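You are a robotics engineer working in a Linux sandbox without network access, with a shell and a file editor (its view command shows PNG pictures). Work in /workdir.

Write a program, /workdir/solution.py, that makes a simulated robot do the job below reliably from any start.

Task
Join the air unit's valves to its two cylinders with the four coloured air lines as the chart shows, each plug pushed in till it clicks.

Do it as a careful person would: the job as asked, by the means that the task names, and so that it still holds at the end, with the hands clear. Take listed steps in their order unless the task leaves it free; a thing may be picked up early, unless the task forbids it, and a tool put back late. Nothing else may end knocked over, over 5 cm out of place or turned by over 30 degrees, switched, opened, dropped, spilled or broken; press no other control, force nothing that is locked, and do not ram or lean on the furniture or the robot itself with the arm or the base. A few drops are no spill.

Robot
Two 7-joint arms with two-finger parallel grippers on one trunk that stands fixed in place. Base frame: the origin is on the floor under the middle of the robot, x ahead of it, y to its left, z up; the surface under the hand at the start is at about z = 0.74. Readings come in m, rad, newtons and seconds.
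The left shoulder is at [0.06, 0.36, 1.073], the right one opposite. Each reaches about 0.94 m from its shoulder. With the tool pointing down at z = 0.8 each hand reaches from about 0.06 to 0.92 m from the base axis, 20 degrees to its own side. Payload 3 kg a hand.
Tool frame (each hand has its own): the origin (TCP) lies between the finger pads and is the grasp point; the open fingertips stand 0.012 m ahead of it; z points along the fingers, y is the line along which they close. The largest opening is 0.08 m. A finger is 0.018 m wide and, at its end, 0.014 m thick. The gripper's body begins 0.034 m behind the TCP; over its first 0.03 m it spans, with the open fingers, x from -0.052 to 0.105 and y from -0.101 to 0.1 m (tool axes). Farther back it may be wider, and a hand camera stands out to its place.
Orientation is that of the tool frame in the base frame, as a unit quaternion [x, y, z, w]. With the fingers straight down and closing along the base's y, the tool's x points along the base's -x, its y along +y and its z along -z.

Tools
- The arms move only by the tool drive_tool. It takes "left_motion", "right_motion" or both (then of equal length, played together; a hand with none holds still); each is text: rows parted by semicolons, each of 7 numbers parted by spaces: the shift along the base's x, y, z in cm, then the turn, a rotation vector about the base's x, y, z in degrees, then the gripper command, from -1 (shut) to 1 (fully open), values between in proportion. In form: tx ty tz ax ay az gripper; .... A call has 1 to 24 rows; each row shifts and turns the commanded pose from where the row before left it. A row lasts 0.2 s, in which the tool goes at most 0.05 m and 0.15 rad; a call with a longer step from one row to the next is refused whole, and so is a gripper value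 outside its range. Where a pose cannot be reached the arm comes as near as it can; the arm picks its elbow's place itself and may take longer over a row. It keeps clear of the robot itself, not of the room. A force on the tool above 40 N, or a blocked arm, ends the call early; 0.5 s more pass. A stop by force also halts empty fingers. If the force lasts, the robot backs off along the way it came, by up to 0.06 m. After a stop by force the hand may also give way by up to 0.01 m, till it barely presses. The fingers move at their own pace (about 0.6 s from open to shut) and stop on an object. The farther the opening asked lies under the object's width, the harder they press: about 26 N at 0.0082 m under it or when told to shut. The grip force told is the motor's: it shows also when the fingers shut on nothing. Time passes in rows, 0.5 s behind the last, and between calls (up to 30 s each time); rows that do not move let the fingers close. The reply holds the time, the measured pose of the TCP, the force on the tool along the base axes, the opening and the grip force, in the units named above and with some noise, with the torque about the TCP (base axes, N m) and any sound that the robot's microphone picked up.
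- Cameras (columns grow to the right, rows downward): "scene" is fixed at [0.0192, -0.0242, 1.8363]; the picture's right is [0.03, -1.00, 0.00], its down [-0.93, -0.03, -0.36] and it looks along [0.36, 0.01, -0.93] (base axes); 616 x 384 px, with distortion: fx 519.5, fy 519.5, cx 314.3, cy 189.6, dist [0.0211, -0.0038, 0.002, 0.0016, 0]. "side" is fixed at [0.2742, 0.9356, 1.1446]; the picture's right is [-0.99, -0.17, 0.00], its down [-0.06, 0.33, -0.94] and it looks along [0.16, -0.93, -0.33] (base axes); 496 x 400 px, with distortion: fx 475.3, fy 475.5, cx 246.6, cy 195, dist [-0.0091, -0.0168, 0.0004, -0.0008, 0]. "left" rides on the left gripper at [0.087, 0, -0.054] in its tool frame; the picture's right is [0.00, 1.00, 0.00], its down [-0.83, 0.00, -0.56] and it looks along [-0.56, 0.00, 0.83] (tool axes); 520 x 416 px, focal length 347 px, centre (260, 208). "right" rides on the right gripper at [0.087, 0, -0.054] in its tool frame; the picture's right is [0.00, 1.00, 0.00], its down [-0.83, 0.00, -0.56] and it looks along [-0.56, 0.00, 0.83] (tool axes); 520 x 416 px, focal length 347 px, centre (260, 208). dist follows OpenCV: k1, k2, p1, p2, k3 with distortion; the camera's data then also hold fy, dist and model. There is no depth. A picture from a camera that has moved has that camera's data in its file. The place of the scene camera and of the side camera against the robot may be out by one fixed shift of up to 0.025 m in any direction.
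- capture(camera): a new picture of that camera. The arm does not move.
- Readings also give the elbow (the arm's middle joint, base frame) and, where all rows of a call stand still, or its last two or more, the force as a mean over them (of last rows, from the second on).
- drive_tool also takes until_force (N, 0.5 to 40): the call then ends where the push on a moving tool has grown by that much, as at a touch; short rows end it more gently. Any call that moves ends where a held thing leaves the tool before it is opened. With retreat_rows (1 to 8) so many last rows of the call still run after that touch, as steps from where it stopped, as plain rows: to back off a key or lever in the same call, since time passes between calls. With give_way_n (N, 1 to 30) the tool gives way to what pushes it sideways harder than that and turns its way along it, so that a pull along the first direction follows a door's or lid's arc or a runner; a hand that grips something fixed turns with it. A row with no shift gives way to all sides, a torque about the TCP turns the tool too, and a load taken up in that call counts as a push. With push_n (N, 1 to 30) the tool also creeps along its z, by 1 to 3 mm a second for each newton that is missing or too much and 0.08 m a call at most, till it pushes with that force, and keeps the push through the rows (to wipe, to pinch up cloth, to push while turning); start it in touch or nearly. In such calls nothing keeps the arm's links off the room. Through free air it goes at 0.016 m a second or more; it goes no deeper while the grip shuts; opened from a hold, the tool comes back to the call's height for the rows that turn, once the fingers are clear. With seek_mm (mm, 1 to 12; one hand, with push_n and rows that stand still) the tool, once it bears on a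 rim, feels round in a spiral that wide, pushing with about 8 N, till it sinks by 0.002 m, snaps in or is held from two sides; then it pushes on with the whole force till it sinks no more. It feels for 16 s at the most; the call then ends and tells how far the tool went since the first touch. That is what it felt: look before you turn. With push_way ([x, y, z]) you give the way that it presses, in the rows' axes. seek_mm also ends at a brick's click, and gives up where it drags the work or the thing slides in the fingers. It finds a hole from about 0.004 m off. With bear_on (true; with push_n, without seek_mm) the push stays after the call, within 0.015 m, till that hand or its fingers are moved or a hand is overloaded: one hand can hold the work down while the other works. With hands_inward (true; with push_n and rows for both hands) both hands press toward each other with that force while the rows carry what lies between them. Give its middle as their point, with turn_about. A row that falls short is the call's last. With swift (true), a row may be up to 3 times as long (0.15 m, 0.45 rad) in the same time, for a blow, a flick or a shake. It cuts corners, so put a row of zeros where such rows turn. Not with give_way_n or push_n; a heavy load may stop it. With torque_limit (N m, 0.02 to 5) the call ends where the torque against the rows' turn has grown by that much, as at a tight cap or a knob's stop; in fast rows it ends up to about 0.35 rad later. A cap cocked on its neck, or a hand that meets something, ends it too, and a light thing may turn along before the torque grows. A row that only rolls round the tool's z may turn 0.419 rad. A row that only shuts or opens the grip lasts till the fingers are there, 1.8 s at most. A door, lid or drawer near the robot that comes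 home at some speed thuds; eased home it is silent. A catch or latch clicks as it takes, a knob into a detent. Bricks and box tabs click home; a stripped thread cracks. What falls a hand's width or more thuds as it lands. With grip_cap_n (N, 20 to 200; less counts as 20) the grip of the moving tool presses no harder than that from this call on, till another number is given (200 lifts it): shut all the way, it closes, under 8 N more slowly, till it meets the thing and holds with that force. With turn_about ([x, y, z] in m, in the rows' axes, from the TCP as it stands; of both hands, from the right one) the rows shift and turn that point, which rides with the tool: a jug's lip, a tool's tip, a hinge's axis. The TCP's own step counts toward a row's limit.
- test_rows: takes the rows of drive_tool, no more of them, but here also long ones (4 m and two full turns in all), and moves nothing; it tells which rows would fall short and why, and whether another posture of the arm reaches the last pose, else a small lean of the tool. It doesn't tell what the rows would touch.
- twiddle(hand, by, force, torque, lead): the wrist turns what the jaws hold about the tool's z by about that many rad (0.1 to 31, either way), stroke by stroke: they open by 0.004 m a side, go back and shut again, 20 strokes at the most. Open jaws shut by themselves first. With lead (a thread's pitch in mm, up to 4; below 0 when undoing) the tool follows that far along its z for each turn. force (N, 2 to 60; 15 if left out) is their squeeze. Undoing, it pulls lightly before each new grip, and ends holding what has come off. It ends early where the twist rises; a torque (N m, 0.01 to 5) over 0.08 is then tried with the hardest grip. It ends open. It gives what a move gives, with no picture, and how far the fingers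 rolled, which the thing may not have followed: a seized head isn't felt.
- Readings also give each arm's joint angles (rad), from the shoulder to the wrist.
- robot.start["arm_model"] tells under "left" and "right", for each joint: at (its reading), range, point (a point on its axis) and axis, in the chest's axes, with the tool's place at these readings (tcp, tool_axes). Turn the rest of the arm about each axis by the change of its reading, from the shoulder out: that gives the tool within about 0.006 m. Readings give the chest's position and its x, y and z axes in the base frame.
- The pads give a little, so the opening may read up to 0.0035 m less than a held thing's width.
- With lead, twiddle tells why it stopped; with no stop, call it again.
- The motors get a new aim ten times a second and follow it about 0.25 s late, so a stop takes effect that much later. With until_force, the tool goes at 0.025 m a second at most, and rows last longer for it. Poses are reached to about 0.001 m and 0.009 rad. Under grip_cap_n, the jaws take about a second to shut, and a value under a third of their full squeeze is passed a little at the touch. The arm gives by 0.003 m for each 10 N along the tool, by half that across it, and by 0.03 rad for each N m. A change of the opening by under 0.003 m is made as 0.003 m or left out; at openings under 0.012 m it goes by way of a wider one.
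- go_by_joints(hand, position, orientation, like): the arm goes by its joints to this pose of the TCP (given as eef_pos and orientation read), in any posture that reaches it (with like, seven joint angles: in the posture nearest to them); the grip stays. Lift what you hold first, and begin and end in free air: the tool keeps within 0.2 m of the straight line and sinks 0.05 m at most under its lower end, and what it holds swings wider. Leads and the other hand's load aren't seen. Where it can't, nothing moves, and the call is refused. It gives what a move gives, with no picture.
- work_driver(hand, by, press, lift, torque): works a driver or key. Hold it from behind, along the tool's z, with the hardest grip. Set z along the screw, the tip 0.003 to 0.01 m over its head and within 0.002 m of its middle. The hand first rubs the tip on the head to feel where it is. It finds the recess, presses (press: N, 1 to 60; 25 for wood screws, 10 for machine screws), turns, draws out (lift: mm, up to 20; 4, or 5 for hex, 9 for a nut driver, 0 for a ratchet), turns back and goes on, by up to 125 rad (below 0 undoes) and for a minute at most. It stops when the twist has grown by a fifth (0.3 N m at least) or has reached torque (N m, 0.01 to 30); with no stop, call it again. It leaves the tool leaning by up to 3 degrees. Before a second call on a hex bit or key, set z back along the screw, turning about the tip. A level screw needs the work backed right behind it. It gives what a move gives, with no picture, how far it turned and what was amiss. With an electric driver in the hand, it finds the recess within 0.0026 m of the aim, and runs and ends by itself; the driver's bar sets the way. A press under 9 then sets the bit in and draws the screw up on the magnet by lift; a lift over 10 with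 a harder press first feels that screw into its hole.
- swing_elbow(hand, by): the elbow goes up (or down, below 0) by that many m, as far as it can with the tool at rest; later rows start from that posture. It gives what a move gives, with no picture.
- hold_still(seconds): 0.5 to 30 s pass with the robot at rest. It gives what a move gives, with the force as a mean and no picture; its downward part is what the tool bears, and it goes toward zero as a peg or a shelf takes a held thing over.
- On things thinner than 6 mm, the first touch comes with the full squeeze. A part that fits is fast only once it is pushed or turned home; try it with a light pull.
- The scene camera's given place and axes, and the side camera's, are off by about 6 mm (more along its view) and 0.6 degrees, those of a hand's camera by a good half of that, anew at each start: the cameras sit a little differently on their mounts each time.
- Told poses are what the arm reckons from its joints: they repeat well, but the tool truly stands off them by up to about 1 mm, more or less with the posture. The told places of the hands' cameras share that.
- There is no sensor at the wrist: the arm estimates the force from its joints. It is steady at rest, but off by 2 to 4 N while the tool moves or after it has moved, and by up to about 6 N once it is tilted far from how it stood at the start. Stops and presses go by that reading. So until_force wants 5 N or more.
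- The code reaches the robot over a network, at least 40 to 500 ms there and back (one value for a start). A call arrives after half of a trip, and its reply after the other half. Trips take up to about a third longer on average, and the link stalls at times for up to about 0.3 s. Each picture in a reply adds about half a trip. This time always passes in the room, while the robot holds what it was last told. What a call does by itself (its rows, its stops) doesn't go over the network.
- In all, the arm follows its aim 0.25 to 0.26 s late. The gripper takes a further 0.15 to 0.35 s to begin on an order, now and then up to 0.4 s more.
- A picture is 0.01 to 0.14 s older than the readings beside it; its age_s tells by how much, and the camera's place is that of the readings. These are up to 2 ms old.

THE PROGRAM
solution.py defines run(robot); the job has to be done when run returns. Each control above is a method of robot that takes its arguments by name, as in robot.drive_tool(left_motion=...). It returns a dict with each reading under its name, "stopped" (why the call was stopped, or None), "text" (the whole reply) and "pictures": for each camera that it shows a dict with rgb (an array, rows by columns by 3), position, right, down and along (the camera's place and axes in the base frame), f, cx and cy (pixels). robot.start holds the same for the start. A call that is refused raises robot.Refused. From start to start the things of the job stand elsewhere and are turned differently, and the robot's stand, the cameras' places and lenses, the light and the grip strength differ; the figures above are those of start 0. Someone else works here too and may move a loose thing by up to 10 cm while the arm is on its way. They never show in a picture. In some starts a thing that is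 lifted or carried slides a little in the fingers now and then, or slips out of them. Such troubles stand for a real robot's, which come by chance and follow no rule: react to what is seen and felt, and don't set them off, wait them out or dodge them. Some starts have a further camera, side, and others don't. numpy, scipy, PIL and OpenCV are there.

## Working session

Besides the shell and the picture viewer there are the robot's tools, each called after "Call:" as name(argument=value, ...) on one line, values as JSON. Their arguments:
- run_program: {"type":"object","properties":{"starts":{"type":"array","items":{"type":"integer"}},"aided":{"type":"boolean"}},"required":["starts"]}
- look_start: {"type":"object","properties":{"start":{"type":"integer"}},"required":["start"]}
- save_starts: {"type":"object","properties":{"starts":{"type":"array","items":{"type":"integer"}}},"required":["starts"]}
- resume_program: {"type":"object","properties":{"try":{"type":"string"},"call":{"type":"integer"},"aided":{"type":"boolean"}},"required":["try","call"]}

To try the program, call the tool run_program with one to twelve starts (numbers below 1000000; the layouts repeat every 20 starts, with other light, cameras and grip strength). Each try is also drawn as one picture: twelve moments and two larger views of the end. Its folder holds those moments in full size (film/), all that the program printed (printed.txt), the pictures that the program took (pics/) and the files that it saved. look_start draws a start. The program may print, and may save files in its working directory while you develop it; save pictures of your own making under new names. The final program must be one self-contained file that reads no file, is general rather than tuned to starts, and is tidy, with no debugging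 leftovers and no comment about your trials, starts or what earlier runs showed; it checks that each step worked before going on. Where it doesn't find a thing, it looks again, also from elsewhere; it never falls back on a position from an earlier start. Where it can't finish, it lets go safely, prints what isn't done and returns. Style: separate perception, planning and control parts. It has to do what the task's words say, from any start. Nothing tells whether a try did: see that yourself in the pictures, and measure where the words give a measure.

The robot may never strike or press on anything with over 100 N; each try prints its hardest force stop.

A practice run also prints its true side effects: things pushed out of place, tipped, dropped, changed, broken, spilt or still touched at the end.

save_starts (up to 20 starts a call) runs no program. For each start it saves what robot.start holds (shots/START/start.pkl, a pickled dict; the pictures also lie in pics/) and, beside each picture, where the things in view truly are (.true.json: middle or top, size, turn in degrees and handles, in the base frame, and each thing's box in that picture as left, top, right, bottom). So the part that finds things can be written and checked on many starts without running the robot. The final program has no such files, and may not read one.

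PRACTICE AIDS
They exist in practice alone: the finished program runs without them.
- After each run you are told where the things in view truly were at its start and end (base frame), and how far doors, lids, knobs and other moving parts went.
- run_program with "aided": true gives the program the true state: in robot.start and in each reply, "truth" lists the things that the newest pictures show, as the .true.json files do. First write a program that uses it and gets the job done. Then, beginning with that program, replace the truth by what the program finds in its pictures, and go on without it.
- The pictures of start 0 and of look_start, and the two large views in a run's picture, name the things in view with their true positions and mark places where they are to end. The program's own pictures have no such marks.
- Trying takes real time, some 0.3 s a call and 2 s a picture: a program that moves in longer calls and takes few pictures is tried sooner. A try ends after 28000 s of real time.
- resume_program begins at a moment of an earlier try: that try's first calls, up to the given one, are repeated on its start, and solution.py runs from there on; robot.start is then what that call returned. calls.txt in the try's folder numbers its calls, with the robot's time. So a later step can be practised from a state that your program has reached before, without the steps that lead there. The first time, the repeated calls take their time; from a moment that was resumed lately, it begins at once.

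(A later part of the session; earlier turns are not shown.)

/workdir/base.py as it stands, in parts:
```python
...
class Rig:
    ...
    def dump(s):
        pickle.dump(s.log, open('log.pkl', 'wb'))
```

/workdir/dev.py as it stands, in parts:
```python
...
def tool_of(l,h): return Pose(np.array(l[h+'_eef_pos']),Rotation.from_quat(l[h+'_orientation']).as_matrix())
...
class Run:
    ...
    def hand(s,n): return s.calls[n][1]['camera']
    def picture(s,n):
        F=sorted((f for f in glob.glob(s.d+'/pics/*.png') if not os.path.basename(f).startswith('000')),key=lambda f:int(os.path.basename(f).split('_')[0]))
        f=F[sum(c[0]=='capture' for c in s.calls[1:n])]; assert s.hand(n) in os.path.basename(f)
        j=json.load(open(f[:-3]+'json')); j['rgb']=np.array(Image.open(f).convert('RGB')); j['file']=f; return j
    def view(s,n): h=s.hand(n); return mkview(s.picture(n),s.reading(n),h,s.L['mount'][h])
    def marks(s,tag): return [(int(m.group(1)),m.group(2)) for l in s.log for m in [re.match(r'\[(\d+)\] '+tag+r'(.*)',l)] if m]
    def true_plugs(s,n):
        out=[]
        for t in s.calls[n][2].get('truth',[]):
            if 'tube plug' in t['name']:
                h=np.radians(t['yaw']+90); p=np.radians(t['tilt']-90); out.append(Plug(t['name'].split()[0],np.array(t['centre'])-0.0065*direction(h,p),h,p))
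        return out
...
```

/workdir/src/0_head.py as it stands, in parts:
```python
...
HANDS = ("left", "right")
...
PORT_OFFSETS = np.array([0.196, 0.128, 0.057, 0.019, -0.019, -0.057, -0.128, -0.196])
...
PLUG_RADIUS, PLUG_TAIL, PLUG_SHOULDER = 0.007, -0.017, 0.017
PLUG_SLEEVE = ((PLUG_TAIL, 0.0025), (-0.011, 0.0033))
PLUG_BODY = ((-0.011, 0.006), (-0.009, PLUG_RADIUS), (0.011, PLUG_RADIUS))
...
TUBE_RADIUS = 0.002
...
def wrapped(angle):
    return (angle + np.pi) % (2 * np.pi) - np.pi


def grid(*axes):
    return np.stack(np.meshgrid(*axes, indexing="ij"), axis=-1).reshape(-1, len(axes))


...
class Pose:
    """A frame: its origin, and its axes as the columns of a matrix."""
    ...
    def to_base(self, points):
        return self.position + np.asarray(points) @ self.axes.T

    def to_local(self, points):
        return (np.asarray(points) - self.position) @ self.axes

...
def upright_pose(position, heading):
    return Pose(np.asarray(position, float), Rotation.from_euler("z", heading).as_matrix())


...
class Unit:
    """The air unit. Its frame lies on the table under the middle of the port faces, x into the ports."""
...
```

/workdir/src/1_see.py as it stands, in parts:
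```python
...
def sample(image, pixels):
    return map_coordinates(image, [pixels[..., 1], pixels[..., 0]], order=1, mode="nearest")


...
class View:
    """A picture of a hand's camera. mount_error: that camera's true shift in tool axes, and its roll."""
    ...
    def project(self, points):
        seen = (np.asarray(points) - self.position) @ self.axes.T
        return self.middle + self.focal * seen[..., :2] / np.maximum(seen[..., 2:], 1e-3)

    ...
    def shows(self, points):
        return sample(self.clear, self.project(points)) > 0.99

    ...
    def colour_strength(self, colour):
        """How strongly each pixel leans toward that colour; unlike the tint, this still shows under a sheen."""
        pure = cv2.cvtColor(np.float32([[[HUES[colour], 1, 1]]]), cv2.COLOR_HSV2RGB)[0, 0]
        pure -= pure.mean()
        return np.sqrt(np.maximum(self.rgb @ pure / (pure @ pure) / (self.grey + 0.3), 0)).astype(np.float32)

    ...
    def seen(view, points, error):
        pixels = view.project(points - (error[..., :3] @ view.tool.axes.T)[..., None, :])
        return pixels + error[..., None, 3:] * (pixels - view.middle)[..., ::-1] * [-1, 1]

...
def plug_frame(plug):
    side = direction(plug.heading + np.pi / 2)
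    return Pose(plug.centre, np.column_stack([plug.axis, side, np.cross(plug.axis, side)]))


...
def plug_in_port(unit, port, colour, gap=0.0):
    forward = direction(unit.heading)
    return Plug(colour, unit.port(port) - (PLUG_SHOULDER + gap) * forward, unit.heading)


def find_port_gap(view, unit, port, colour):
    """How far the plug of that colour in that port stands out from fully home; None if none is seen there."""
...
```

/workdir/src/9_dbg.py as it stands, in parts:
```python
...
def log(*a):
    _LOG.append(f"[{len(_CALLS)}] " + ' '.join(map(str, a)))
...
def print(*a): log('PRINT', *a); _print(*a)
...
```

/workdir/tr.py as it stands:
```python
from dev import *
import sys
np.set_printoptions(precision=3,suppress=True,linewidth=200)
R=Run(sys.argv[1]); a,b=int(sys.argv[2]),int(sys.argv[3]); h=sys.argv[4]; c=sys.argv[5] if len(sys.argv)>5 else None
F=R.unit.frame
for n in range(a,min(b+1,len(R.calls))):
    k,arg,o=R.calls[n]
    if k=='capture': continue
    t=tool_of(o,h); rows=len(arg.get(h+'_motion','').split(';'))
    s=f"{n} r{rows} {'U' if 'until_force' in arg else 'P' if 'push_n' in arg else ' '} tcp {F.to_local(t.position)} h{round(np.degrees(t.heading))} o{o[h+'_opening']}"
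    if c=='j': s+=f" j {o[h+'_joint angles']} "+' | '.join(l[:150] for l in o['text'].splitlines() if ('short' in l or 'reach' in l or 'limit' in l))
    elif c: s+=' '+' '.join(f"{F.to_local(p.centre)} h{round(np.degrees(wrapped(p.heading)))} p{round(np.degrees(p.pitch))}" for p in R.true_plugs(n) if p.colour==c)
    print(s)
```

```bash
cd /workdir && python3 tr.py 011_start5 92 109 left red | cut -c1-220; cat runs/011_start24*/log.txt | cut -c1-180 | head -70
```

```text
92 r11   tcp [0.062 0.418 0.106] h21 o0.0398 [0.048 0.463 0.007] h21 p0 [0.064 0.422 0.007] h21 p0
94 r5   tcp [0.061 0.42  0.039] h21 o0.0258 [0.048 0.463 0.007] h21 p0 [0.064 0.422 0.007] h21 p0
95 r5 U tcp [0.061 0.421 0.015] h21 o0.0258 [0.048 0.463 0.007] h21 p0 [0.064 0.422 0.007] h21 p0
96 r3   tcp [0.061 0.421 0.015] h21 o0.0124 [0.048 0.463 0.007] h21 p0 [0.064 0.422 0.008] h21 p0
97 r19   tcp [-0.069  0.42   0.369] h0 o0.0124 [-0.138  0.406  0.069] h-178 p-87 [-0.067  0.42   0.362] h0 p0
98 r11   tcp [-0.066  0.167  0.37 ] h0 o0.0124 [-0.151  0.168  0.07 ] h179 p-87 [-0.064  0.167  0.363] h0 p0
99 r18   tcp [-0.15   0.018  0.095] h0 o0.0124 [-0.231  0.038 -0.194] h127 p-87 [-0.148  0.018  0.088] h0 p1
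100 r7   tcp [-0.055  0.019  0.075] h0 o0.0124 [-0.257  0.034 -0.131] h104 p-86 [-0.053  0.019  0.068] h0 p0
102 r6   tcp [-0.044  0.019  0.05 ] h0 o0.0124 [-0.257  0.033 -0.128] h103 p-88 [-0.042  0.018  0.042] h0 p0
103 r11 U tcp [-0.024  0.019  0.049] h0 o0.0124 [-0.271  0.035 -0.104] h121 p-85 [-0.022  0.019  0.042] h0 p0
104 r3 P tcp [-0.018  0.02   0.05 ] h-3 o0.0124 [-0.275  0.032 -0.098] h133 p-83 [-0.017  0.02   0.042] h-2 p-1
105 r3   tcp [-0.018  0.02   0.05 ] h-3 o0.0235 [-0.275  0.033 -0.098] h133 p-82 [-0.017  0.019  0.042] h-2 p-1
106 r3   tcp [-0.018  0.02   0.09 ] h-3 o0.0235 [-0.275  0.033 -0.098] h133 p-82 [-0.017  0.019  0.042] h-2 p-1
107 r4   tcp [-0.01   0.02   0.149] h0 o0.0235 [-0.275  0.033 -0.098] h133 p-82 [-0.017  0.019  0.042] h-2 p-1
109 r11   tcp [-0.141  0.279  0.39 ] h0 o0.0235 [-0.275  0.033 -0.098] h133 p-82 [-0.017  0.019  0.042] h-2 p-1
[8] unit [0.5442 0.0381 0.74  ] -> [0.5433 0.0396 0.7394] -0.07 [0, 1, 2, 3, 4, 5, 6, 7]
[10] chart [ 0.348 -0.016  0.   ] -6 {'red': (3, 0), 'yellow': (4, 7), 'green': (5, 6), 'blue': (2, 1)}
[13] ends {'red': [(0.141, 0.318, 27), (0.161, 0.279, 28)], 'yellow': [(-0.07, 0.287, -33), (-0.047, 0.324, -32)], 'green': [(-0.023, -0.383, 15), (-0.013, -0.426, 14)], 'blue': [(
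[13] moves [('green', 'right', False, 5, 4.2, -1.0), ('blue', 'right', False, 2, 4.4, 1.0), ('green', 'right', False, 6, 4.7, 1.0), ('blue', 'right', False, 1, 5.4, -1.0)]
[15] grasp green moved [0.3 2.3] skew 0 lean 6 open 0.026 cost 0.0 clear 0.0542
[18] down False [ 0.5 -0.2  0.1] opening 0.0126
[23] held (array([ 0.3,  0.2, -0.2]), 3.6)
[25] touch [-8.7  0.1 -1.4] 0 True
[26]     heard: snap
[26] pushed 22 [-0.9  0.2  1. ] 1
[30] gap 5 [1.4]
[33] ends {'red': [(0.14, 0.318, 28), (0.161, 0.279, 28)], 'yellow': [(-0.07, 0.287, -32), (-0.047, 0.324, -32)], 'green': [(-0.071, -0.146, -28)], 'blue': [(0.115, -0.313, -22), (
[33] moves [('green', 'right', False, 6, 1.7, 0.8), ('green', 'left', False, 6, 1.9, 0.8), ('blue', 'right', False, 2, 4.5, 0.9), ('red', 'left', False, 3, 6.8, 1.0)]
[35] grasp green moved [-1.3  1.3] skew 36 lean 6 open 0.042 cost 0.63 clear 0.0173
[38] down False [-0.3  0.2  0.9] opening 0.0127
[40] held (array([-0.5,  0.3,  0.1]), -4.0)
[42] touch [-11.6  -0.   -1.1] 0 True
[43] pushed 22 [-9.   1.   3.2] 0
[44] pushed 30 [-7.9  1.6  3. ] 0
[47] held (array([-0.9,  0. ,  1.4]), -9.2)
[49] touch [-16.5  -0.5  -0. ] 0 True
[50]     heard: snap
[50] pushed 22 [-4.   0.5 -0.5] 1
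[54] gap 5 [0.5]
[54] gap 6 [1.4]
[57] ends {'red': [(0.141, 0.318, 29), (0.162, 0.279, 28)], 'yellow': [(-0.07, 0.287, -32), (-0.047, 0.324, -31)], 'blue': [(0.115, -0.314, -22), (0.132, -0.273, -23)]}
[57] moves [('yellow', 'left', False, 4, 4.3, -1.0), ('blue', 'right', False, 2, 4.4, 1.0), ('yellow', 'left', False, 7, 5.0, 1.0), ('blue', 'right', False, 1, 5.4, -1.0)]
[59] grasp yellow moved [0.  0.6] skew 0 lean 6 open 0.026 cost 0.0 clear 0.0573
[62] down False [ 0.4  0.6 -0.6] opening 0.0127
[67] held (array([-0.1,  0.1, -1. ]), 4.7)
[69] touch [-6.7  0.4  0. ] 0 True
[70]     heard: snap
[70] pushed 22 [ 0.5 -0.9 -0.1] 1
[74] gap 4 [0.7]
[74] gap 5 [0.1]
[74] gap 6 [0.1]
[77] ends {'red': [(0.141, 0.318, 28), (0.162, 0.279, 29)], 'yellow': [(-0.119, -0.158, -50)], 'blue': [(0.115, -0.314, -23), (0.132, -0.273, -21)]}
[77] moves [('yellow', 'right', False, 7, 1.2, 0.7), ('yellow', 'left', False, 7, 1.6, 0.7), ('blue', 'right', False, 2, 4.5, 0.9), ('blue', 'right', False, 1, 8.4, -1.0)]
[79] grasp yellow moved [-1.6  1.3] skew 12 lean 6 open 0.03 cost 0.73 clear 0.0179
[82] down False [ 0.4 -0.8 -0.3] opening 0.0129
[84] held (array([5. , 0. , 1.1]), 25.6)
[84] PRINT Setback: the yellow plug has slid between the fingers
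[91] gap 4 [0.7]
[91] gap 5 [0.6]
[91] gap 6 [1.5]
[94] ends {'red': [(0.141, 0.318, 29), (0.161, 0.279, 28)], 'yellow': [(-0.134, -0.211, -49)], 'blue': [(0.115, -0.314, -22), (0.131, -0.273, -22)]}
[94] moves [('yellow', 'left', False, 7, 1.4, 0.6), ('yellow', 'right', False, 7, 1.0, 0.6), ('blue', 'right', False, 2, 4.4, 1.0), ('blue', 'right', False, 1, 8.4, -1.0)]
[96] grasp yellow moved [-0.6  0.3] skew 0 lean 6 open 0.026 cost 0.0 clear 0.0219
[99] down False [-0.  -0.9 -0.2] opening 0.0127
[101] held (array([-0.1,  0. , -0.3]), 0.8)
[103] touch [-4.8 -0.  -0.2] 0 True
[104]     heard: snap
[104] pushed 22 [1.2 0.8 0.1] 1
[108] gap 6 [1.4]
[108] gap 7 [0.5]
[111] ends {'red': [(0.14, 0.317, 28), (0.161, 0.279, 28)], 'blue': [(0.115, -0.314, -21), (0.131, -0.273, -22)]}
[111] moves [('blue', 'right', False, 2, 4.4, 1.0), ('blue', 'right', False, 1, 5.4, -1.0), ('red', 'left', False, 3, 6.8, 1.0), ('red', 'left', False, 0, 7.5, -0.9)]
[113] grasp blue moved [-0.7  2.1] skew 0 lean 6 open 0.026 cost 0.02 clear 0.0069
[116] down False [ 0.6  0.7 -0.4] opening 0.0127
[121] held (array([-0.2, -0. , -0.4]), -0.0)
[123] touch [-11.4   0.3  -0.7] 0 True
[124]     heard: snap
[124] pushed 22 [-0.3  0.8  0.1] 1
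[128] gap 2 [1.4]
[128] gap 4 [1.8]
[128] gap 5 [1.9]
[131] ends {'red': [(0.141, 0.318, 28), (0.162, 0.279, 28)], 'blue': [(-0.122, 0.177, 48)]}
[131] moves [('blue', 'left', False, 1, 1.0, -0.7), ('blue', 'right', False, 1, 1.4, -0.7), ('blue', 'left', False, None, 9.8, -0.7), ('blue', 'left', True, None, 9.8, -0.7)]
[133] grasp blue moved [-0.   1.4] skew 0 lean 6 open 0.026 cost 0.0 clear 0.0292
[136] down False [ 0.6 -0.4 -0.1] opening 0.0127
```

```bash
cd /workdir && cat > t19.py <<'E'
"""Hang and landing of the free plug for each first insertion."""
from dev import *
import sys
np.set_printoptions(precision=3,suppress=True,linewidth=220)
for d in [x for a in sys.argv[1:] for x in sorted(glob.glob('runs/'+a+'*'))]:
    R=Run(d); F=R.unit.frame
    for n,t in R.marks('grasp'):
        c=t.split()[0]; h=R.hand(n)
        # find the calls at hang height after this grasp
        m=n+1; seq=[]
        while m<len(R.calls) and R.calls[m][0]!='capture': 
            if R.calls[m][0]=='drive_tool': seq.append(m)
            m+=1
        hang=[k for k in seq if F.to_local(tool_of(R.calls[k][2],h).position)[2]>0.35]
        if not hang or m>=len(R.calls): continue
        def free(k):
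            tp=tool_of(R.calls[k][2],h).position
            P=sorted((p for p in R.true_plugs(k) if p.colour==c),key=lambda p:-np.linalg.norm(p.centre-tp))
            return (P[0] if len(P) and np.linalg.norm(P[0].centre-tp)>0.02 else None),F.to_local(tp)
        k=hang[-1]; p,tp=free(k)
        s=f"{d[5:]:14} x{F.position[0]:.2f} {c:6} {h:5} hang {(F.to_local(p.centre)-tp) if p else None} "
        if k+1 in seq:
            p,tp=free(k+1); s+=f"| low y{tp[1]:.3f} free {(F.to_local(p.centre)-[0,tp[1],0]) if p else None} h{round(np.degrees(wrapped(p.heading-F.heading))) if p else ''} dt {R.calls[k+1][2]['time']-R.calls[k][2]['time']:.1f}"
            e=next((q for q,_ in R.marks('gap') if q>k),None)
            if e:
                for q in range(e,e+4):
                    if q<len(R.calls) and R.calls[q][0]=='drive_tool' or q==e:
                        P=[p for p in R.true_plugs(q) if p.colour==c and F.to_local(p.centre)[2]<0.03]
                        if P: s+=f" | end {F.to_local(P[0].centre)-[0,tp[1],0]} h{round(np.degrees(wrapped(P[0].heading-F.heading)))}"; break
        print(s)
E
python3 t19.py 011
```

```text
011_start0     x0.44 green  right hang [-0.06   0.019 -0.301] | low y-0.057 free [-0.102 -0.053  0.007] h-9 dt 4.1 | end [-0.095 -0.098  0.007] h-39
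011_start0     x0.44 blue   right hang [-0.058 -0.007 -0.299] | low y0.057 free [-0.158  0.148  0.007] h56 dt 4.6 | end [-0.142  0.146  0.007] h76
011_start0     x0.44 yellow left  hang [-0.032 -0.038 -0.306] | low y-0.019 free [-0.121 -0.174  0.007] h-42 dt 4.2 | end [-0.111 -0.169  0.007] h-61
011_start0     x0.44 red    left  hang [-0.019 -0.015 -0.305] | low y0.019 free [-0.118  0.135  0.007] h33 dt 4.2 | end [-0.116  0.134  0.007] h46
011_start11    x0.54 green  right hang [-0.081  0.044 -0.295] | low y-0.057 free [-0.119 -0.104  0.008] h-31 dt 4.0 | end [-0.11  -0.108  0.007] h-51
011_start11    x0.54 blue   right hang [-0.075 -0.011 -0.296] | low y0.057 free [-0.102  0.081  0.008] h19 dt 4.1 | end [-0.087  0.09   0.007] h32
011_start11    x0.54 yellow left  hang [-0.093  0.011 -0.299] | low y-0.196 free [-0.112  0.158  0.008] h34 dt 4.3 | end [-0.117  0.164  0.008] h58
011_start11    x0.54 red    left  hang [-0.027  0.03  -0.301] | low y0.019 free [-0.141  0.204  0.007] h53 dt 4.3 | end [-0.138  0.183  0.007] h73
011_start12    x0.44 green  right hang [-0.113 -0.006 -0.29 ] | low y-0.057 free [-0.114 -0.133  0.007] h-42 dt 4.1 | end [-0.107 -0.126  0.007] h-47
011_start12    x0.44 blue   right hang [-0.002  0.009 -0.298] | low y0.128 free [-0.09  -0.116  0.007] h-24 dt 4.1 | end [-0.086 -0.113  0.007] h-33
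011_start12    x0.44 red    left  hang [-0.08  -0.022 -0.3  ] | low y0.019 free [-0.127  0.159  0.007] h44 dt 4.3 | end [-0.122  0.158  0.007] h54
011_start12    x0.44 yellow left  hang [-0.05   0.017 -0.305] | low y-0.018 free [-0.115 -0.03   0.008] h16 dt 4.2 | end [-0.187 -0.141  0.007] h-83
011_start18    x0.44 green  right hang [-0.039 -0.029 -0.297] | low y-0.057 free [-0.092 -0.099  0.008] h-23 dt 4.0 | end [-0.086 -0.098  0.007] h-38
011_start18    x0.44 blue   right hang [-0.094 -0.004 -0.293] | low y0.057 free [-0.148  0.158  0.007] h48 dt 4.0 | end [-0.141  0.154  0.007] h65
011_start18    x0.44 red    left  hang [-0.082  0.052 -0.296] | low y0.197 free [-0.118 -0.088  0.008] h1 dt 4.2 | end [-0.114 -0.11   0.007] h-43
011_start18    x0.44 yellow left  hang [-0.041 -0.009 -0.302] | low y-0.019 free [-0.143 -0.148  0.007] h-44 dt 4.5 | end [-0.137 -0.146  0.007] h-69
011_start24    x0.54 green  right hang [-0.014 -0.007 -0.299] | low y-0.056 free [-0.08  -0.084  0.008] h-12 dt 4.3 | end [-0.072 -0.088  0.008] h-27
011_start24    x0.54 yellow left  hang [-0.071  0.01  -0.301] | low y-0.018 free [-0.128 -0.141  0.007] h-31 dt 4.5 | end [-0.121 -0.137  0.008] h-50
011_start24    x0.54 blue   right hang [-0.09  -0.011 -0.294] | low y0.057 free [-0.121  0.078  0.007] h4 dt 4.4 | end [-0.123  0.121  0.008] h47
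011_start24    x0.54 red    left  hang [-0.092 -0.006 -0.294] | low y0.018 free [-0.072  0.132  0.008] h35 dt 4.6 | end [-0.056  0.139  0.008] h52
011_start26    x0.59 blue   right hang [-0.075 -0.005 -0.297] | low y0.057 free [-0.111  0.067  0.009] h12 dt 4.2 | end [-0.099  0.097  0.008] h44
011_start26    x0.59 red    left  hang [-0.044 -0.012 -0.303] | low y0.019 free [-0.117  0.16   0.007] h40 dt 4.4 | end [-0.113  0.158  0.008] h57
011_start26    x0.59 green  right hang [-0.104 -0.002 -0.293] | low y-0.057 free [-0.101 -0.087  0.008] h-18 dt 4.3 | end [-0.088 -0.094  0.008] h-40
011_start26    x0.59 yellow left  hang [-0.101 -0.002 -0.296] | low y-0.019 free [-0.14  -0.182  0.007] h-51 dt 4.5 | end [-0.132 -0.174  0.008] h-71
011_start27    x0.59 green  right hang [-0.087 -0.02  -0.297] | low y-0.057 free [-0.151 -0.147  0.008] h-53 dt 4.0 | end [-0.143 -0.146  0.008] h-72
011_start27    x0.59 blue   right hang [-0.037 -0.002 -0.299] | low y0.056 free [-0.096  0.14   0.008] h37 dt 3.9 | end [-0.091  0.137  0.008] h46
011_start27    x0.59 yellow left  hang [-0.06   0.015 -0.3  ] | low y-0.018 free [-0.143 -0.104  0.008] h-24 dt 4.2 | end [-0.154 -0.126  0.008] h-58
011_start27    x0.59 red    left  hang [-0.016 -0.009 -0.301] | low y0.019 free [-0.111  0.151  0.008] h36 dt 4.2 | end [-0.109  0.152  0.008] h55
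011_start5     x0.44 green  right hang [-0.116  0.01  -0.289] | low y-0.057 free [-0.104 -0.088  0.007] h-21 dt 4.0 | end [-0.095 -0.098  0.007] h-38
011_start5     x0.44 blue   right hang [-0.051  0.003 -0.301] | low y0.057 free [-0.135  0.079  0.007] h12 dt 4.0 | end [-0.12   0.097  0.007] h51
011_start5     x0.44 red    left  hang [-0.085  0.001 -0.3  ] | low y0.018 free [-0.231  0.019 -0.194] h127 dt 4.2 | end [-0.275  0.015 -0.098] h133
011_start5     x0.44 yellow left  hang [-0.03  -0.02  -0.302] | low y-0.018 free [-0.125 -0.177  0.007] h-49 dt 4.6 | end [-0.109 -0.171  0.007] h-60
```

```bash
cd /workdir && d=$(ls -d runs/011_start5*); echo $d; ls $d | head -20; sed -n '95,102p' $d/calls.txt | cut -c1-200; python3 - <<'E'
from dev import *
R=Run('011_start5')
for n in (96,97,98,99): print(n,R.calls[n][2]['time'])
print([ (t['name'],t.get('centre'),t.get('size')) for t in R.calls[98][2]['truth']])
E
cp solution.py v/solution_dbg_011.py
cat > solution.py <<'E'
import numpy as np
def run(robot):
    for i in range(24):
        o=robot.drive_tool(left_motion="0 0 0 0 0 0 -1")
        tp=np.array(o['left_eef_pos'])
        P=[np.array(t['centre'])-tp for t in o['truth'] if t['name'].startswith('red') and 'plug' in t['name']]
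        print(o['time'],min(P,key=lambda p:p[2]).round(3))
E
```

```text
runs/011_start5
calls.txt
film
film.png
log.pkl
log.txt
pics
printed.txt
solution.py
95 185.1 s drive_tool
96 186.8 s drive_tool
97 191.3 s drive_tool
98 194.2 s drive_tool
99 198.4 s drive_tool
100 200.5 s drive_tool
101 200.7 s capture
102 202.7 s drive_tool
96 186.8
97 191.3
98 194.2
99 198.4
[('blue air line', [0.341, 0.176, 0.763], None), ('blue tube plug', [0.431, 0.218, 0.782], [0.016, 0.014, 0.047]), ('blue tube plug', [0.432, 0.147, 0.782], [0.016, 0.014, 0.047]), ('red air line', [0.313, 0.246, 0.973], None), ('red tube plug', [0.291, 0.258, 0.803], [0.016, 0.014, 0.047]), ('red tube plug', [0.384, 0.257, 1.103], [0.016, 0.014, 0.047]), ('yellow air line', [0.312, 0.431, 0.743], None), ('yellow tube plug', [0.409, 0.442, 0.747], [0.016, 0.014, 0.047]), ('yellow tube plug', [0.404, 0.398, 0.747], [0.016, 0.014, 0.047]), ('green air line', [0.34, 0.001, 0.761], None), ('green tube plug', [0.431, 0.033, 0.782], [0.016, 0.014, 0.047]), ('green tube plug', [0.431, -0.038, 0.782], [0.016, 0.014, 0.047])]
```

Call:
resume_program(try="011_start5", call=98, aided=true)

```text
start 5: the program ran to its end; ended at 215 s after 24 calls; force stops 0; side effects: au red b is still touched; picture: runs/012_start5/film.png
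truly, at the start (base frame, m): blue air line middle [0.509, -0.15, 0.746]; blue tube plug middle [0.605, -0.125, 0.747], turned -93.0 degrees; blue tube plug middle [0.603, -0.169, 0.747], turned -93.0 degrees; red air line middle [0.415, 0.501, 0.743]; red tube plug middle [0.496, 0.555, 0.747], turned -69.0 degrees; red tube plug middle [0.512, 0.514, 0.747], turned -69.0 degrees; yellow air line middle [0.312, 0.431, 0.743]; yellow tube plug middle [0.409, 0.442, 0.747], turned -96.0 degrees; yellow tube plug middle [0.404, 0.398, 0.747], turned -96.0 degrees; green air line middle [0.501, -0.325, 0.743]; green tube plug middle [0.579, -0.266, 0.747], turned -66.0 degrees; green tube plug middle [0.597, -0.307, 0.747], turned -66.0 degrees; air line chart middle [0.742, 0.121, 0.875], turned -93.0 degrees; tied tube coil middle [0.85, 0.51, 0.751], turned -160.0 degrees
truly, at the end (base frame, m): blue air line middle [0.341, 0.176, 0.763]; blue tube plug middle [0.431, 0.218, 0.782], turned -92.0 degrees; blue tube plug middle [0.432, 0.147, 0.782], turned -90.0 degrees; red air line middle [0.334, 0.247, 0.969]; red tube plug middle [0.344, 0.26, 0.799], turned 87.0 degrees; red tube plug middle [0.384, 0.257, 1.103], turned -90.0 degrees; yellow air line middle [0.312, 0.431, 0.743]; yellow tube plug middle [0.409, 0.442, 0.747], turned -96.0 degrees; yellow tube plug middle [0.404, 0.398, 0.747], turned -96.0 degrees; green air line middle [0.34, 0.001, 0.761]; green tube plug middle [0.431, 0.033, 0.782], turned -90.0 degrees; green tube plug middle [0.431, -0.038, 0.782], turned -90.0 degrees
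195.0 [-0.031  0.022 -0.309]
196.0 [-0.007  0.018 -0.308]
196.9 [-0.088 -0.01  -0.307]
197.7 [-0.091  0.003 -0.306]
198.6 [-0.004  0.021 -0.307]
199.5 [-0.042 -0.    -0.311]
200.3 [-0.114 -0.005 -0.301]
201.2 [-0.034  0.016 -0.311]
202.1 [-0.012  0.004 -0.31 ]
203.0 [-0.108 -0.003 -0.303]
203.8 [-0.06   0.013 -0.31 ]
204.7 [-0.01   0.006 -0.309]
205.6 [-0.094 -0.003 -0.306]
206.5 [-0.061  0.012 -0.31 ]
207.3 [-0.017  0.006 -0.31 ]
208.2 [-0.096 -0.003 -0.305]
209.1 [-0.054  0.012 -0.311]
210.0 [-0.023  0.005 -0.311]
210.8 [-0.095 -0.002 -0.306]
211.7 [-0.045  0.011 -0.311]
212.6 [-0.032  0.003 -0.311]
213.4 [-0.095  0.001 -0.306]
214.3 [-0.038  0.009 -0.311]
215.2 [-0.045  0.002 -0.311]
```

View /workdir/runs/011_start5/film.png

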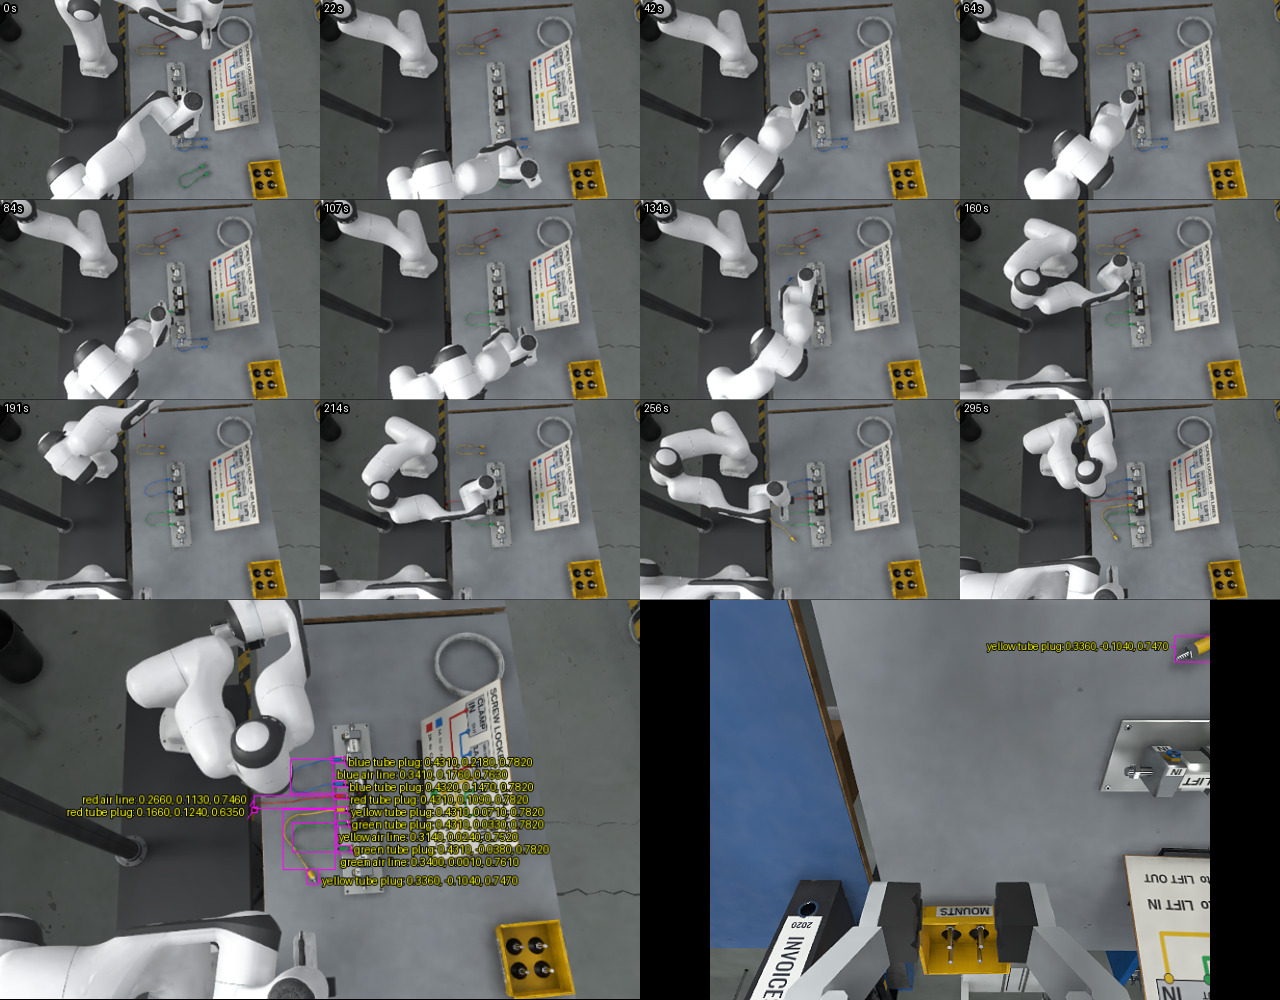

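```bash
cd /workdir && cat > t20.py <<'E'
"""Things that jump between calls while no hand is near."""
from dev import *
import sys
np.set_printoptions(precision=3,suppress=True,linewidth=220)
for d in [x for a in sys.argv[1:] for x in sorted(glob.glob('runs/'+a+'*'))]:
    if not os.path.exists(d+'/log.pkl'): continue
    L=pickle.load(open(d+'/log.pkl','rb'))
    if not isinstance(L,dict) or 'calls' not in L: continue
    prev={}; rd=None; ev=[]
    for n,(k,a,o) in enumerate(L['calls'],1):
        if 'left_eef_pos' in o: rd0,rd=rd,o
        if o.get('stopped') and 'left the tool' in o['stopped']: ev.append(f"{n} slip z={max(o['left_eef_pos'][2]*(o['left_opening']<0.02),o['right_eef_pos'][2]*(o['right_opening']<0.02)):.2f}")
        cur={}
        for t in o.get('truth',[]):
            if 'plug' not in t['name']: cur[t['name']]=np.array(t['centre'])
        for nm,p in cur.items():
            if nm in prev and np.linalg.norm(p-prev[nm])>0.02 and rd0 and min(r[h+'_opening'] for h in HANDS for r in (rd,rd0))>0.02: ev.append(f"{n} {nm} {prev[nm]}->{p}")
        prev.update(cur)
    print(d,len(L['calls']),ev)
E
python3 t20.py 008 009 010 011
cat > solution.py <<'E'
import numpy as np
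def run(robot):
    o=robot.start
    print(o['left_joint angles'],o['left_elbow'],o['time'])
    for i in range(3):
        o=robot.swing_elbow(hand='left',by=0.2)
        print(o['left_joint angles'],o['left_elbow'],o['time'],o['left_eef_pos'],o['stopped'],o['text'].splitlines()[-1])
    o=robot.swing_elbow(hand='right',by=0.2)
    print(o['text'])
    o=robot.go_by_joints(hand='left',position=list(o['left_eef_pos']),orientation=list(o['left_orientation']),like=[0.138, 0.0, 0.054, 2.1, 0.0, 1.042, 0.192])
    print(o['left_joint angles'],o['left_elbow'],o['time'],o['left_eef_pos'],o['stopped'])
    print(robot.test_rows(left_motion="-5 0 -38 0 0 0 1")['text'])
    print(robot.test_rows(left_motion="0 0 -38 0 0 0 1")['text'])
    print(robot.test_rows(left_motion="3 0 -38 0 0 0 1")['text'])
    print(robot.test_rows(left_motion="5 0 -38 0 0 0 1"))
E
```

```text
runs/010_start0 406 ['31 levelling foot [ 0.858 -0.421  0.775]->[ 0.917 -0.421  0.775]', '32 levelling foot [ 0.917 -0.421  0.775]->[ 0.922 -0.481  0.775]']
runs/010_start23 239 ['16 levelling foot [ 0.958 -0.371  0.775]->[ 0.961 -0.431  0.775]', '106 levelling foot [ 0.961 -0.431  0.775]->[ 1.017 -0.371  0.775]', '107 levelling foot [ 1.017 -0.371  0.775]->[ 0.961 -0.431  0.775]']
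runs/011_start0 195 ['48 slip z=0.81', '74 levelling foot [ 0.858 -0.421  0.775]->[ 0.917 -0.421  0.775]', '75 levelling foot [ 0.917 -0.421  0.775]->[ 0.922 -0.481  0.775]']
runs/011_start11 166 []
runs/011_start12 317 []
runs/011_start18 182 []
runs/011_start24 251 ['112 levelling foot [ 0.958 -0.37   0.775]->[ 1.022 -0.431  0.775]']
runs/011_start26 170 []
runs/011_start27 172 []
runs/011_start5 152 ['55 levelling foot [ 0.917 -0.321  0.775]->[ 0.861 -0.381  0.775]']
```

Call:
resume_program(try="011_start5", call=109, aided=true)

```text
start 5: the program ran to its end; ended at 229 s after 9 calls; force stops 0; side effects: none; picture: runs/013_start5/film.png
truly, at the start (base frame, m): blue air line middle [0.509, -0.15, 0.746]; blue tube plug middle [0.605, -0.125, 0.747], turned -93.0 degrees; blue tube plug middle [0.603, -0.169, 0.747], turned -93.0 degrees; red air line middle [0.415, 0.501, 0.743]; red tube plug middle [0.496, 0.555, 0.747], turned -69.0 degrees; red tube plug middle [0.512, 0.514, 0.747], turned -69.0 degrees; yellow air line middle [0.312, 0.431, 0.743]; yellow tube plug middle [0.409, 0.442, 0.747], turned -96.0 degrees; yellow tube plug middle [0.404, 0.398, 0.747], turned -96.0 degrees; green air line middle [0.501, -0.325, 0.743]; green tube plug middle [0.579, -0.266, 0.747], turned -66.0 degrees; green tube plug middle [0.597, -0.307, 0.747], turned -66.0 degrees; air line chart middle [0.742, 0.121, 0.875], turned -93.0 degrees; tied tube coil middle [0.85, 0.51, 0.751], turned -160.0 degrees
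truly, at the end (base frame, m): blue air line middle [0.341, 0.176, 0.763]; blue tube plug middle [0.431, 0.218, 0.782], turned -92.0 degrees; blue tube plug middle [0.432, 0.147, 0.782], turned -90.0 degrees; red air line middle [0.266, 0.113, 0.746]; red tube plug middle [0.166, 0.124, 0.635], turned 43.0 degrees; red tube plug middle [0.431, 0.109, 0.782], turned -92.0 degrees; yellow air line middle [0.312, 0.431, 0.743]; yellow tube plug middle [0.409, 0.442, 0.747], turned -96.0 degrees; yellow tube plug middle [0.404, 0.398, 0.747], turned -96.0 degrees; green air line middle [0.34, 0.001, 0.761]; green tube plug middle [0.431, 0.033, 0.782], turned -90.0 degrees; green tube plug middle [0.431, -0.038, 0.782], turned -90.0 degrees
019] [-0.164, 0.358, 1.31] 227.8 [0.3013, 0.3692, 1.1299] None
left hand would fall short: row 1 (row 1: joint 2, 4 at its end (1 is at the shoulder); short by 0.21 m and 0.0 rad; no clear posture reaches the last pose from here; it does with the tool turned by [-0.192, 0.192, 0.017] rad about the base axes)
left hand would fall short: row 1 (row 1: joint 2, 4 at its end (1 is at the shoulder); short by 0.131 m and 0.0 rad; another posture of the arm reaches the last pose)
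every row is in reach
{'stopped': None, 'text': 'every row is in reach', 'every row is in reach': '', 'truth': [{'name': 'blue air line', 'centre': [0.341, 0.176, 0.763], 'corners': [[0.3, 0.144, 0.743], [0.41, 0.147, 0.782], [0.41, 0.219, 0.782], [0.297, 0.2, 0.752]], 'top_z': 0.782}, {'name': 'blue tube plug', 'centre': [0.431, 0.218, 0.782], 'size': [0.016, 0.014, 0.047], 'yaw': -92.0, 'tilt': 90, 'foot_top_z': [0.774, 0.79]}, {'name': 'blue tube plug', 'centre': [0.432, 0.147, 0.782], 'size': [0.016, 0.014, 0.047], 'yaw': -90.0, 'tilt': 90, 'foot_top_z': [0.775, 0.789]}, {'name': 'red air line', 'centre': [0.266, 0.113, 0.746], 'corners': [[0.41, 0.11, 0.782], [0.41, 0.11, 0.782], [0.169, 0.124, 0.657], [0.169, 0.124, 0.657]], 'top_z': 0.783}, {'name': 'red tube plug', 'centre': [0.166, 0.124, 0.635], 'size': [0.016, 0.014, 0.047], 'yaw': 43.0, 'tilt': 8, 'foot_top_z': [0.611, 0.66]}, {'name': 'red tube plug', 'centre': [0.431, 0.109, 0.782], 'size': [0.016, 0.014, 0.047], 'yaw': -92.0, 'tilt': 89, 'foot_top_z': [0.774, 0.79]}, {'name': 'yellow air line', 'centre': [0.312, 0.431, 0.743], 'corners': [[0.383, 0.4, 0.747], [0.388, 0.444, 0.747], [0.258, 0.455, 0.742], [0.252, 0.418, 0.742]], 'top_z': 0.747}, {'name': 'yellow tube plug', 'centre': [0.409, 0.442, 0.747], 'size': [0.016, 0.014, 0.047], 'yaw': -96.0, 'tilt': 90, 'foot_top_z': [0.74, 0.754]}, {'name': 'yellow tube plug', 'centre': [0.404, 0.398, 0.747], 'size': [0.016, 0.014, 0.047], 'yaw': -96.0, 'tilt': 90, 'foot_top_z': [0.74, 0.754]}, {'name': 'green air line', 'centre': [0.34, 0.001, 0.761], 'corners': [[0.41, -0.038, 0.781], [0.41, 0.032, 0.782], [0.298, 0.032, 0.743], [0.293, -0.022, 0.747]], 'top_z': 0.782}, {'name': 'green tube plug', 'centre': [0.431, 0.033, 0.782], 'size': [0.016, 0.014, 0.047], 'yaw':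 -90.0, 'tilt': 91, 'foot_top_z': [0.773, 0.79]}, {'name': 'green tube plug', 'centre': [0.431, -0.038, 0.782], 'size': [0.016, 0.014, 0.047], 'yaw': -90.0, 'tilt': 91, 'foot_top_z': [0.774, 0.79]}], 'pictures': {}}
```

```bash
cd /workdir && head -c 2500 runs/013_start5/printed.txt
```

```text
[-1.002, -1.306, 0.599, 2.665, 0.538, 1.752, -0.749] [-0.0549, 0.0929, 1.2222] 221.4
[-0.213, -1.019, 0.127, 2.71, 0.099, 1.515, -0.159] [-0.159, 0.302, 1.308] 223.3 [0.3014, 0.3695, 1.1298] None chest axes: [[1.0, -0.0001, 0.0], [0.0001, 1.0, -0.0003], [0.0, 0.0003, 1.0]]
[-0.215, -1.021, 0.127, 2.71, 0.101, 1.515, -0.161] [-0.159, 0.3011, 1.3079] 224.3 [0.3013, 0.3692, 1.13] None chest axes: [[1.0, 0.0, 0.0], [0.0, 1.0, 0.0], [0.0, 0.0, 1.0]]
[-0.215, -1.021, 0.127, 2.71, 0.101, 1.515, -0.161] [-0.159, 0.3011, 1.3079] 225.2 [0.3013, 0.3692, 1.1299] None chest axes: [[1.0, 0.0, 0.0], [0.0, 1.0, 0.0], [0.0, 0.0, 1.0]]
time: 226.6
left_eef_pos: [0.3013, 0.369, 1.13]
left_orientation: [0.0, 0.999, -0.001, -0.033]
left_contact_force: [1.5, 1.7, 1.6]
left_wrist_torque: [-0.19, 0.08, -0.15]
left_opening: 0.0235
left_finger_force: 0.2
left_joint angles: [-0.215, -1.021, 0.127, 2.71, 0.101, 1.515, -0.161]
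left_elbow: [-0.159, 0.3011, 1.3079]
right_eef_pos: [0.3026, -0.1904, 1.1297]
right_orientation: [-0.002, 0.999, 0.001, -0.035]
right_contact_force: [0.6, -0.2, 1.5]
right_wrist_torque: [0.05, -0.04, -0.09]
right_opening: 0.0237
right_finger_force: 0.0
right_joint angles: [0.363, -0.826, 0.175, 2.615, 0.164, 1.41, 0.442]
right_elbow: [-0.1111, -0.4099, 1.3469]
right hand out of reach, approached as far as the arm can: row 1
chest position: [0.0002, -0.0, 1.073]
chest axes: [[1.0, 0.0001, -0.0001], [-0.0001, 1.0, 0.0002], [0.0001, -0.0002, 1.0]]
[-0.014, -1.012, -0.016, 2.712, -0.014, 1.506, -0.019] [-0.164, 0.358, 1.31] 227.8 [0.3013, 0.3692, 1.1299] None
left hand would fall short: row 1 (row 1: joint 2, 4 at its end (1 is at the shoulder); short by 0.21 m and 0.0 rad; no clear posture reaches the last pose from here; it does with the tool turned by [-0.192, 0.192, 0.017] rad about the base axes)
left hand would fall short: row 1 (row 1: joint 2, 4 at its end (1 is at the shoulder); short by 0.131 m and 0.0 rad; another posture of the arm reaches the last pose)
every row is in reach
{'stopped': None, 'text': 'every row is in reach', 'every row is in reach': '', 'truth': [{'name': 'blue air line', 'centre': [0.341, 0.176, 0.763], 'corners': [[0.3, 0.144, 0.743], [0.41, 0.147, 0.782], [0.41, 0.219, 0.782], [0.297, 0.2, 0.752]], 'top_z': 0.782}, {'name': 'blue tube plug', 'centre': [0.431, 0.218, 0.782], 'size': [0.016, 0.014, 0.047], 'yaw': -92.0, 'tilt': 90, 'foot_top_z': [0.774, 0.79]}, {'name': 'blue tube plug', 'centre': [0.432, 0.147, 0.782], 'size': [0.016,
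```

```bash
cd /workdir && cat > t21.py <<'E'
from dev import *
import sys,os
if not os.path.exists('v/seated.pkl'):
    rows=[]
    for d in sorted(glob.glob('runs/011_*')):
        R=Run(d); seen=set()
        for n,t in R.marks('gap'):
            port=int(t.split()[0]); c=next(c for c,p in R.chart.lines.items() if port in p)
            for m in (n-1,n):
                if R.calls[m][0]=='capture' and (m,port) not in seen:
                    seen.add((m,port)); v=R.view(m)
                    if not v.shows([plug_in_port(R.unit,port,c).centre])[0]: continue
                    T=[p for p in R.true_plugs(m) if p.colour==c and np.linalg.norm(p.centre-R.unit.port(port))<0.035]
                    rows.append(dict(d=d,n=m,port=port,c=c,pic=R.picture(m)['file'],tool=(v.tool.position,v.tool.axes),opening=v.opening,mount=R.L['mount'][R.hand(m)],unit=R.L['unit'],true=T[0].centre if T else None))
    pickle.dump(rows,open('v/seated.pkl','wb'))
rows=pickle.load(open('v/seated.pkl','rb'))
def mk(r):
    j=json.load(open(r['pic'][:-3]+'json')); j['rgb']=np.array(Image.open(r['pic']).convert('RGB'))
    return View(j,Pose(*r['tool']),r['opening'],r['mount'])
def edge_gap(view,unit,port,colour):
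    home=plug_in_port(unit,port,colour); frame=plug_frame(home)
    facing=frame.to_local(view.position)*[0,1,1]; facing/=np.linalg.norm(facing)
    gaps,asides=grid(np.arange(-0.005,0.0141,0.0002),np.arange(-0.002,0.0021,0.0005)).T
    centres=np.c_[-gaps,asides,0*gaps]
    strength=view.colour_strength(colour)
    steps=[]
    for along,radius,sign in ((PLUG_TAIL, TUBE_RADIUS, -1), (*PLUG_SLEEVE[-1], 1), (*PLUG_BODY[-1], -1)):
        pts=frame.to_base(centres+[along,0,0]+radius*facing); px=view.project(pts)
        way=view.project(pts+0.001*home.axis)-px; way/=np.linalg.norm(way,axis=1,keepdims=True)
        steps.append(sum(sign*w*(sample(strength,px+k*way)-sample(strength,px-k*way)) for k,w in ((1.,1.),(2.5,.3))))
    steps=np.maximum(steps,0); b=np.sqrt(steps).sum(0).argmax()
    return gaps[b],asides[b],steps[:,b]
out=[]
for r in rows:
    v=mk(r); u=Unit(upright_pose(*r['unit']))
    g0=find_port_gap(v,u,r['port'],r['c']); g,a,st=edge_gap(v,u,r['port'],r['c'])
    tg=np.nan if r['true'] is None else -(u.frame.to_local(r['true'])[0]+0.017)
    out.append([np.nan if g0 is None else g0*1000,g*1000,a*1000,*st,tg*1000,1000*(u.frame.to_local(v.position)[1]-PORT_OFFSETS[r['port']])])
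out=np.array(out); np.set_printoptions(precision=2,suppress=True,linewidth=200)
print(len(out),np.nanmean(out,0),np.nanstd(out,0),np.nanmin(out,0),np.nanmax(out,0),sep='\n')
for i in np.argsort(-np.maximum(abs(out[:,1]),np.nan_to_num(abs(out[:,0]),nan=9)))[:25]: print(rows[i]['d'],rows[i]['n'],rows[i]['port'],rows[i]['c'],out[i])
E
python3 t21.py
```

```text
332
[0.61 0.48 0.14 0.43 0.39 0.65 1.2  0.14]
[ 0.82  0.82  1.08  0.1   0.1   0.09  0.69 74.88]
[  -3.13   -3.2    -2.      0.07    0.1     0.47   -1.35 -135.84]
[  5.26   4.8    2.     0.71   0.67   1.01   2.94 134.44]
runs/011_start0 30 5 green [5.26 4.8  0.5  0.41 0.44 0.62 2.23 2.64]
runs/011_start12 313 7 yellow [-3.13 -3.2   1.5   0.48  0.37  0.8  -1.35 -1.7 ]
runs/011_start0 91 2 blue [3.04 3.   1.5  0.32 0.44 0.69 1.89 3.06]
runs/011_start12 172 1 blue [ 2.69  3.    2.    0.33  0.35  0.53  2.2  -0.35]
runs/011_start0 91 5 green [  2.78   2.2    1.5    0.38   0.37   0.5    1.24 117.06]
runs/011_start0 39 5 green [2.69 2.4  1.5  0.25 0.51 0.53 1.24 2.13]
runs/011_start12 289 6 green [ -2.18  -2.6    0.5    0.51   0.35   0.61  -0.61 107.23]
runs/011_start0 53 5 green [  2.55   2.     0.5    0.33   0.43   0.56   1.24 -89.86]
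runs/011_start12 138 6 green [-2.35 -2.4   1.    0.45  0.35  0.55 -0.61 -1.1 ]
runs/011_start12 295 0 red [  2.27   2.4   -0.5    0.51   0.37   0.71   2.94 -47.58]
runs/011_start0 154 6 green [  2.35   2.    -0.5    0.28   0.48   0.61   0.83 -64.84]
runs/011_start0 194 6 green [  2.34   1.6   -0.5    0.32   0.44   0.59   0.83 -19.37]
runs/011_start0 194 5 green [  2.29   1.6    1.     0.36   0.42   0.53   1.24 -90.37]
runs/011_start0 154 7 yellow [2.27 2.   0.   0.29 0.54 0.51 0.45 3.16]
runs/011_start12 315 0 red [  2.24   1.8    0.5    0.6    0.23   0.76   2.94 -47.37]
runs/011_start0 194 4 yellow [   2.05    1.6     0.      0.45    0.33    0.57    1.45 -128.37]
runs/011_start24 128 4 yellow [ 1.79  2.   -1.5   0.27  0.43  0.62  1.75 77.04]
runs/011_start18 48 6 green [ 1.52  2.   -0.5   0.27  0.61  0.84  0.67  0.99]
runs/011_start0 154 5 green [   1.81    2.      1.5     0.07    0.1     0.6     1.24 -135.84]
runs/011_start18 141 3 red [ 1.77  2.   -0.5   0.34  0.44  0.82  0.83 -0.23]
runs/011_start18 141 1 blue [   1.91    2.     -1.5     0.47    0.33    0.75    0.94 -109.23]
runs/011_start24 128 5 green [  1.9    1.6    0.     0.43   0.28   0.54   1.71 115.04]
runs/011_start12 313 6 green [ -1.67  -1.8    0.     0.43   0.37   0.6   -0.61 -69.7 ]
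runs/011_start18 141 2 blue [  1.56   1.8   -2.     0.24   0.55   0.55   0.87 -38.23]
runs/011_start0 194 7 yellow [ 1.58  1.8   1.5   0.26  0.55  0.62  0.45 48.63]
```

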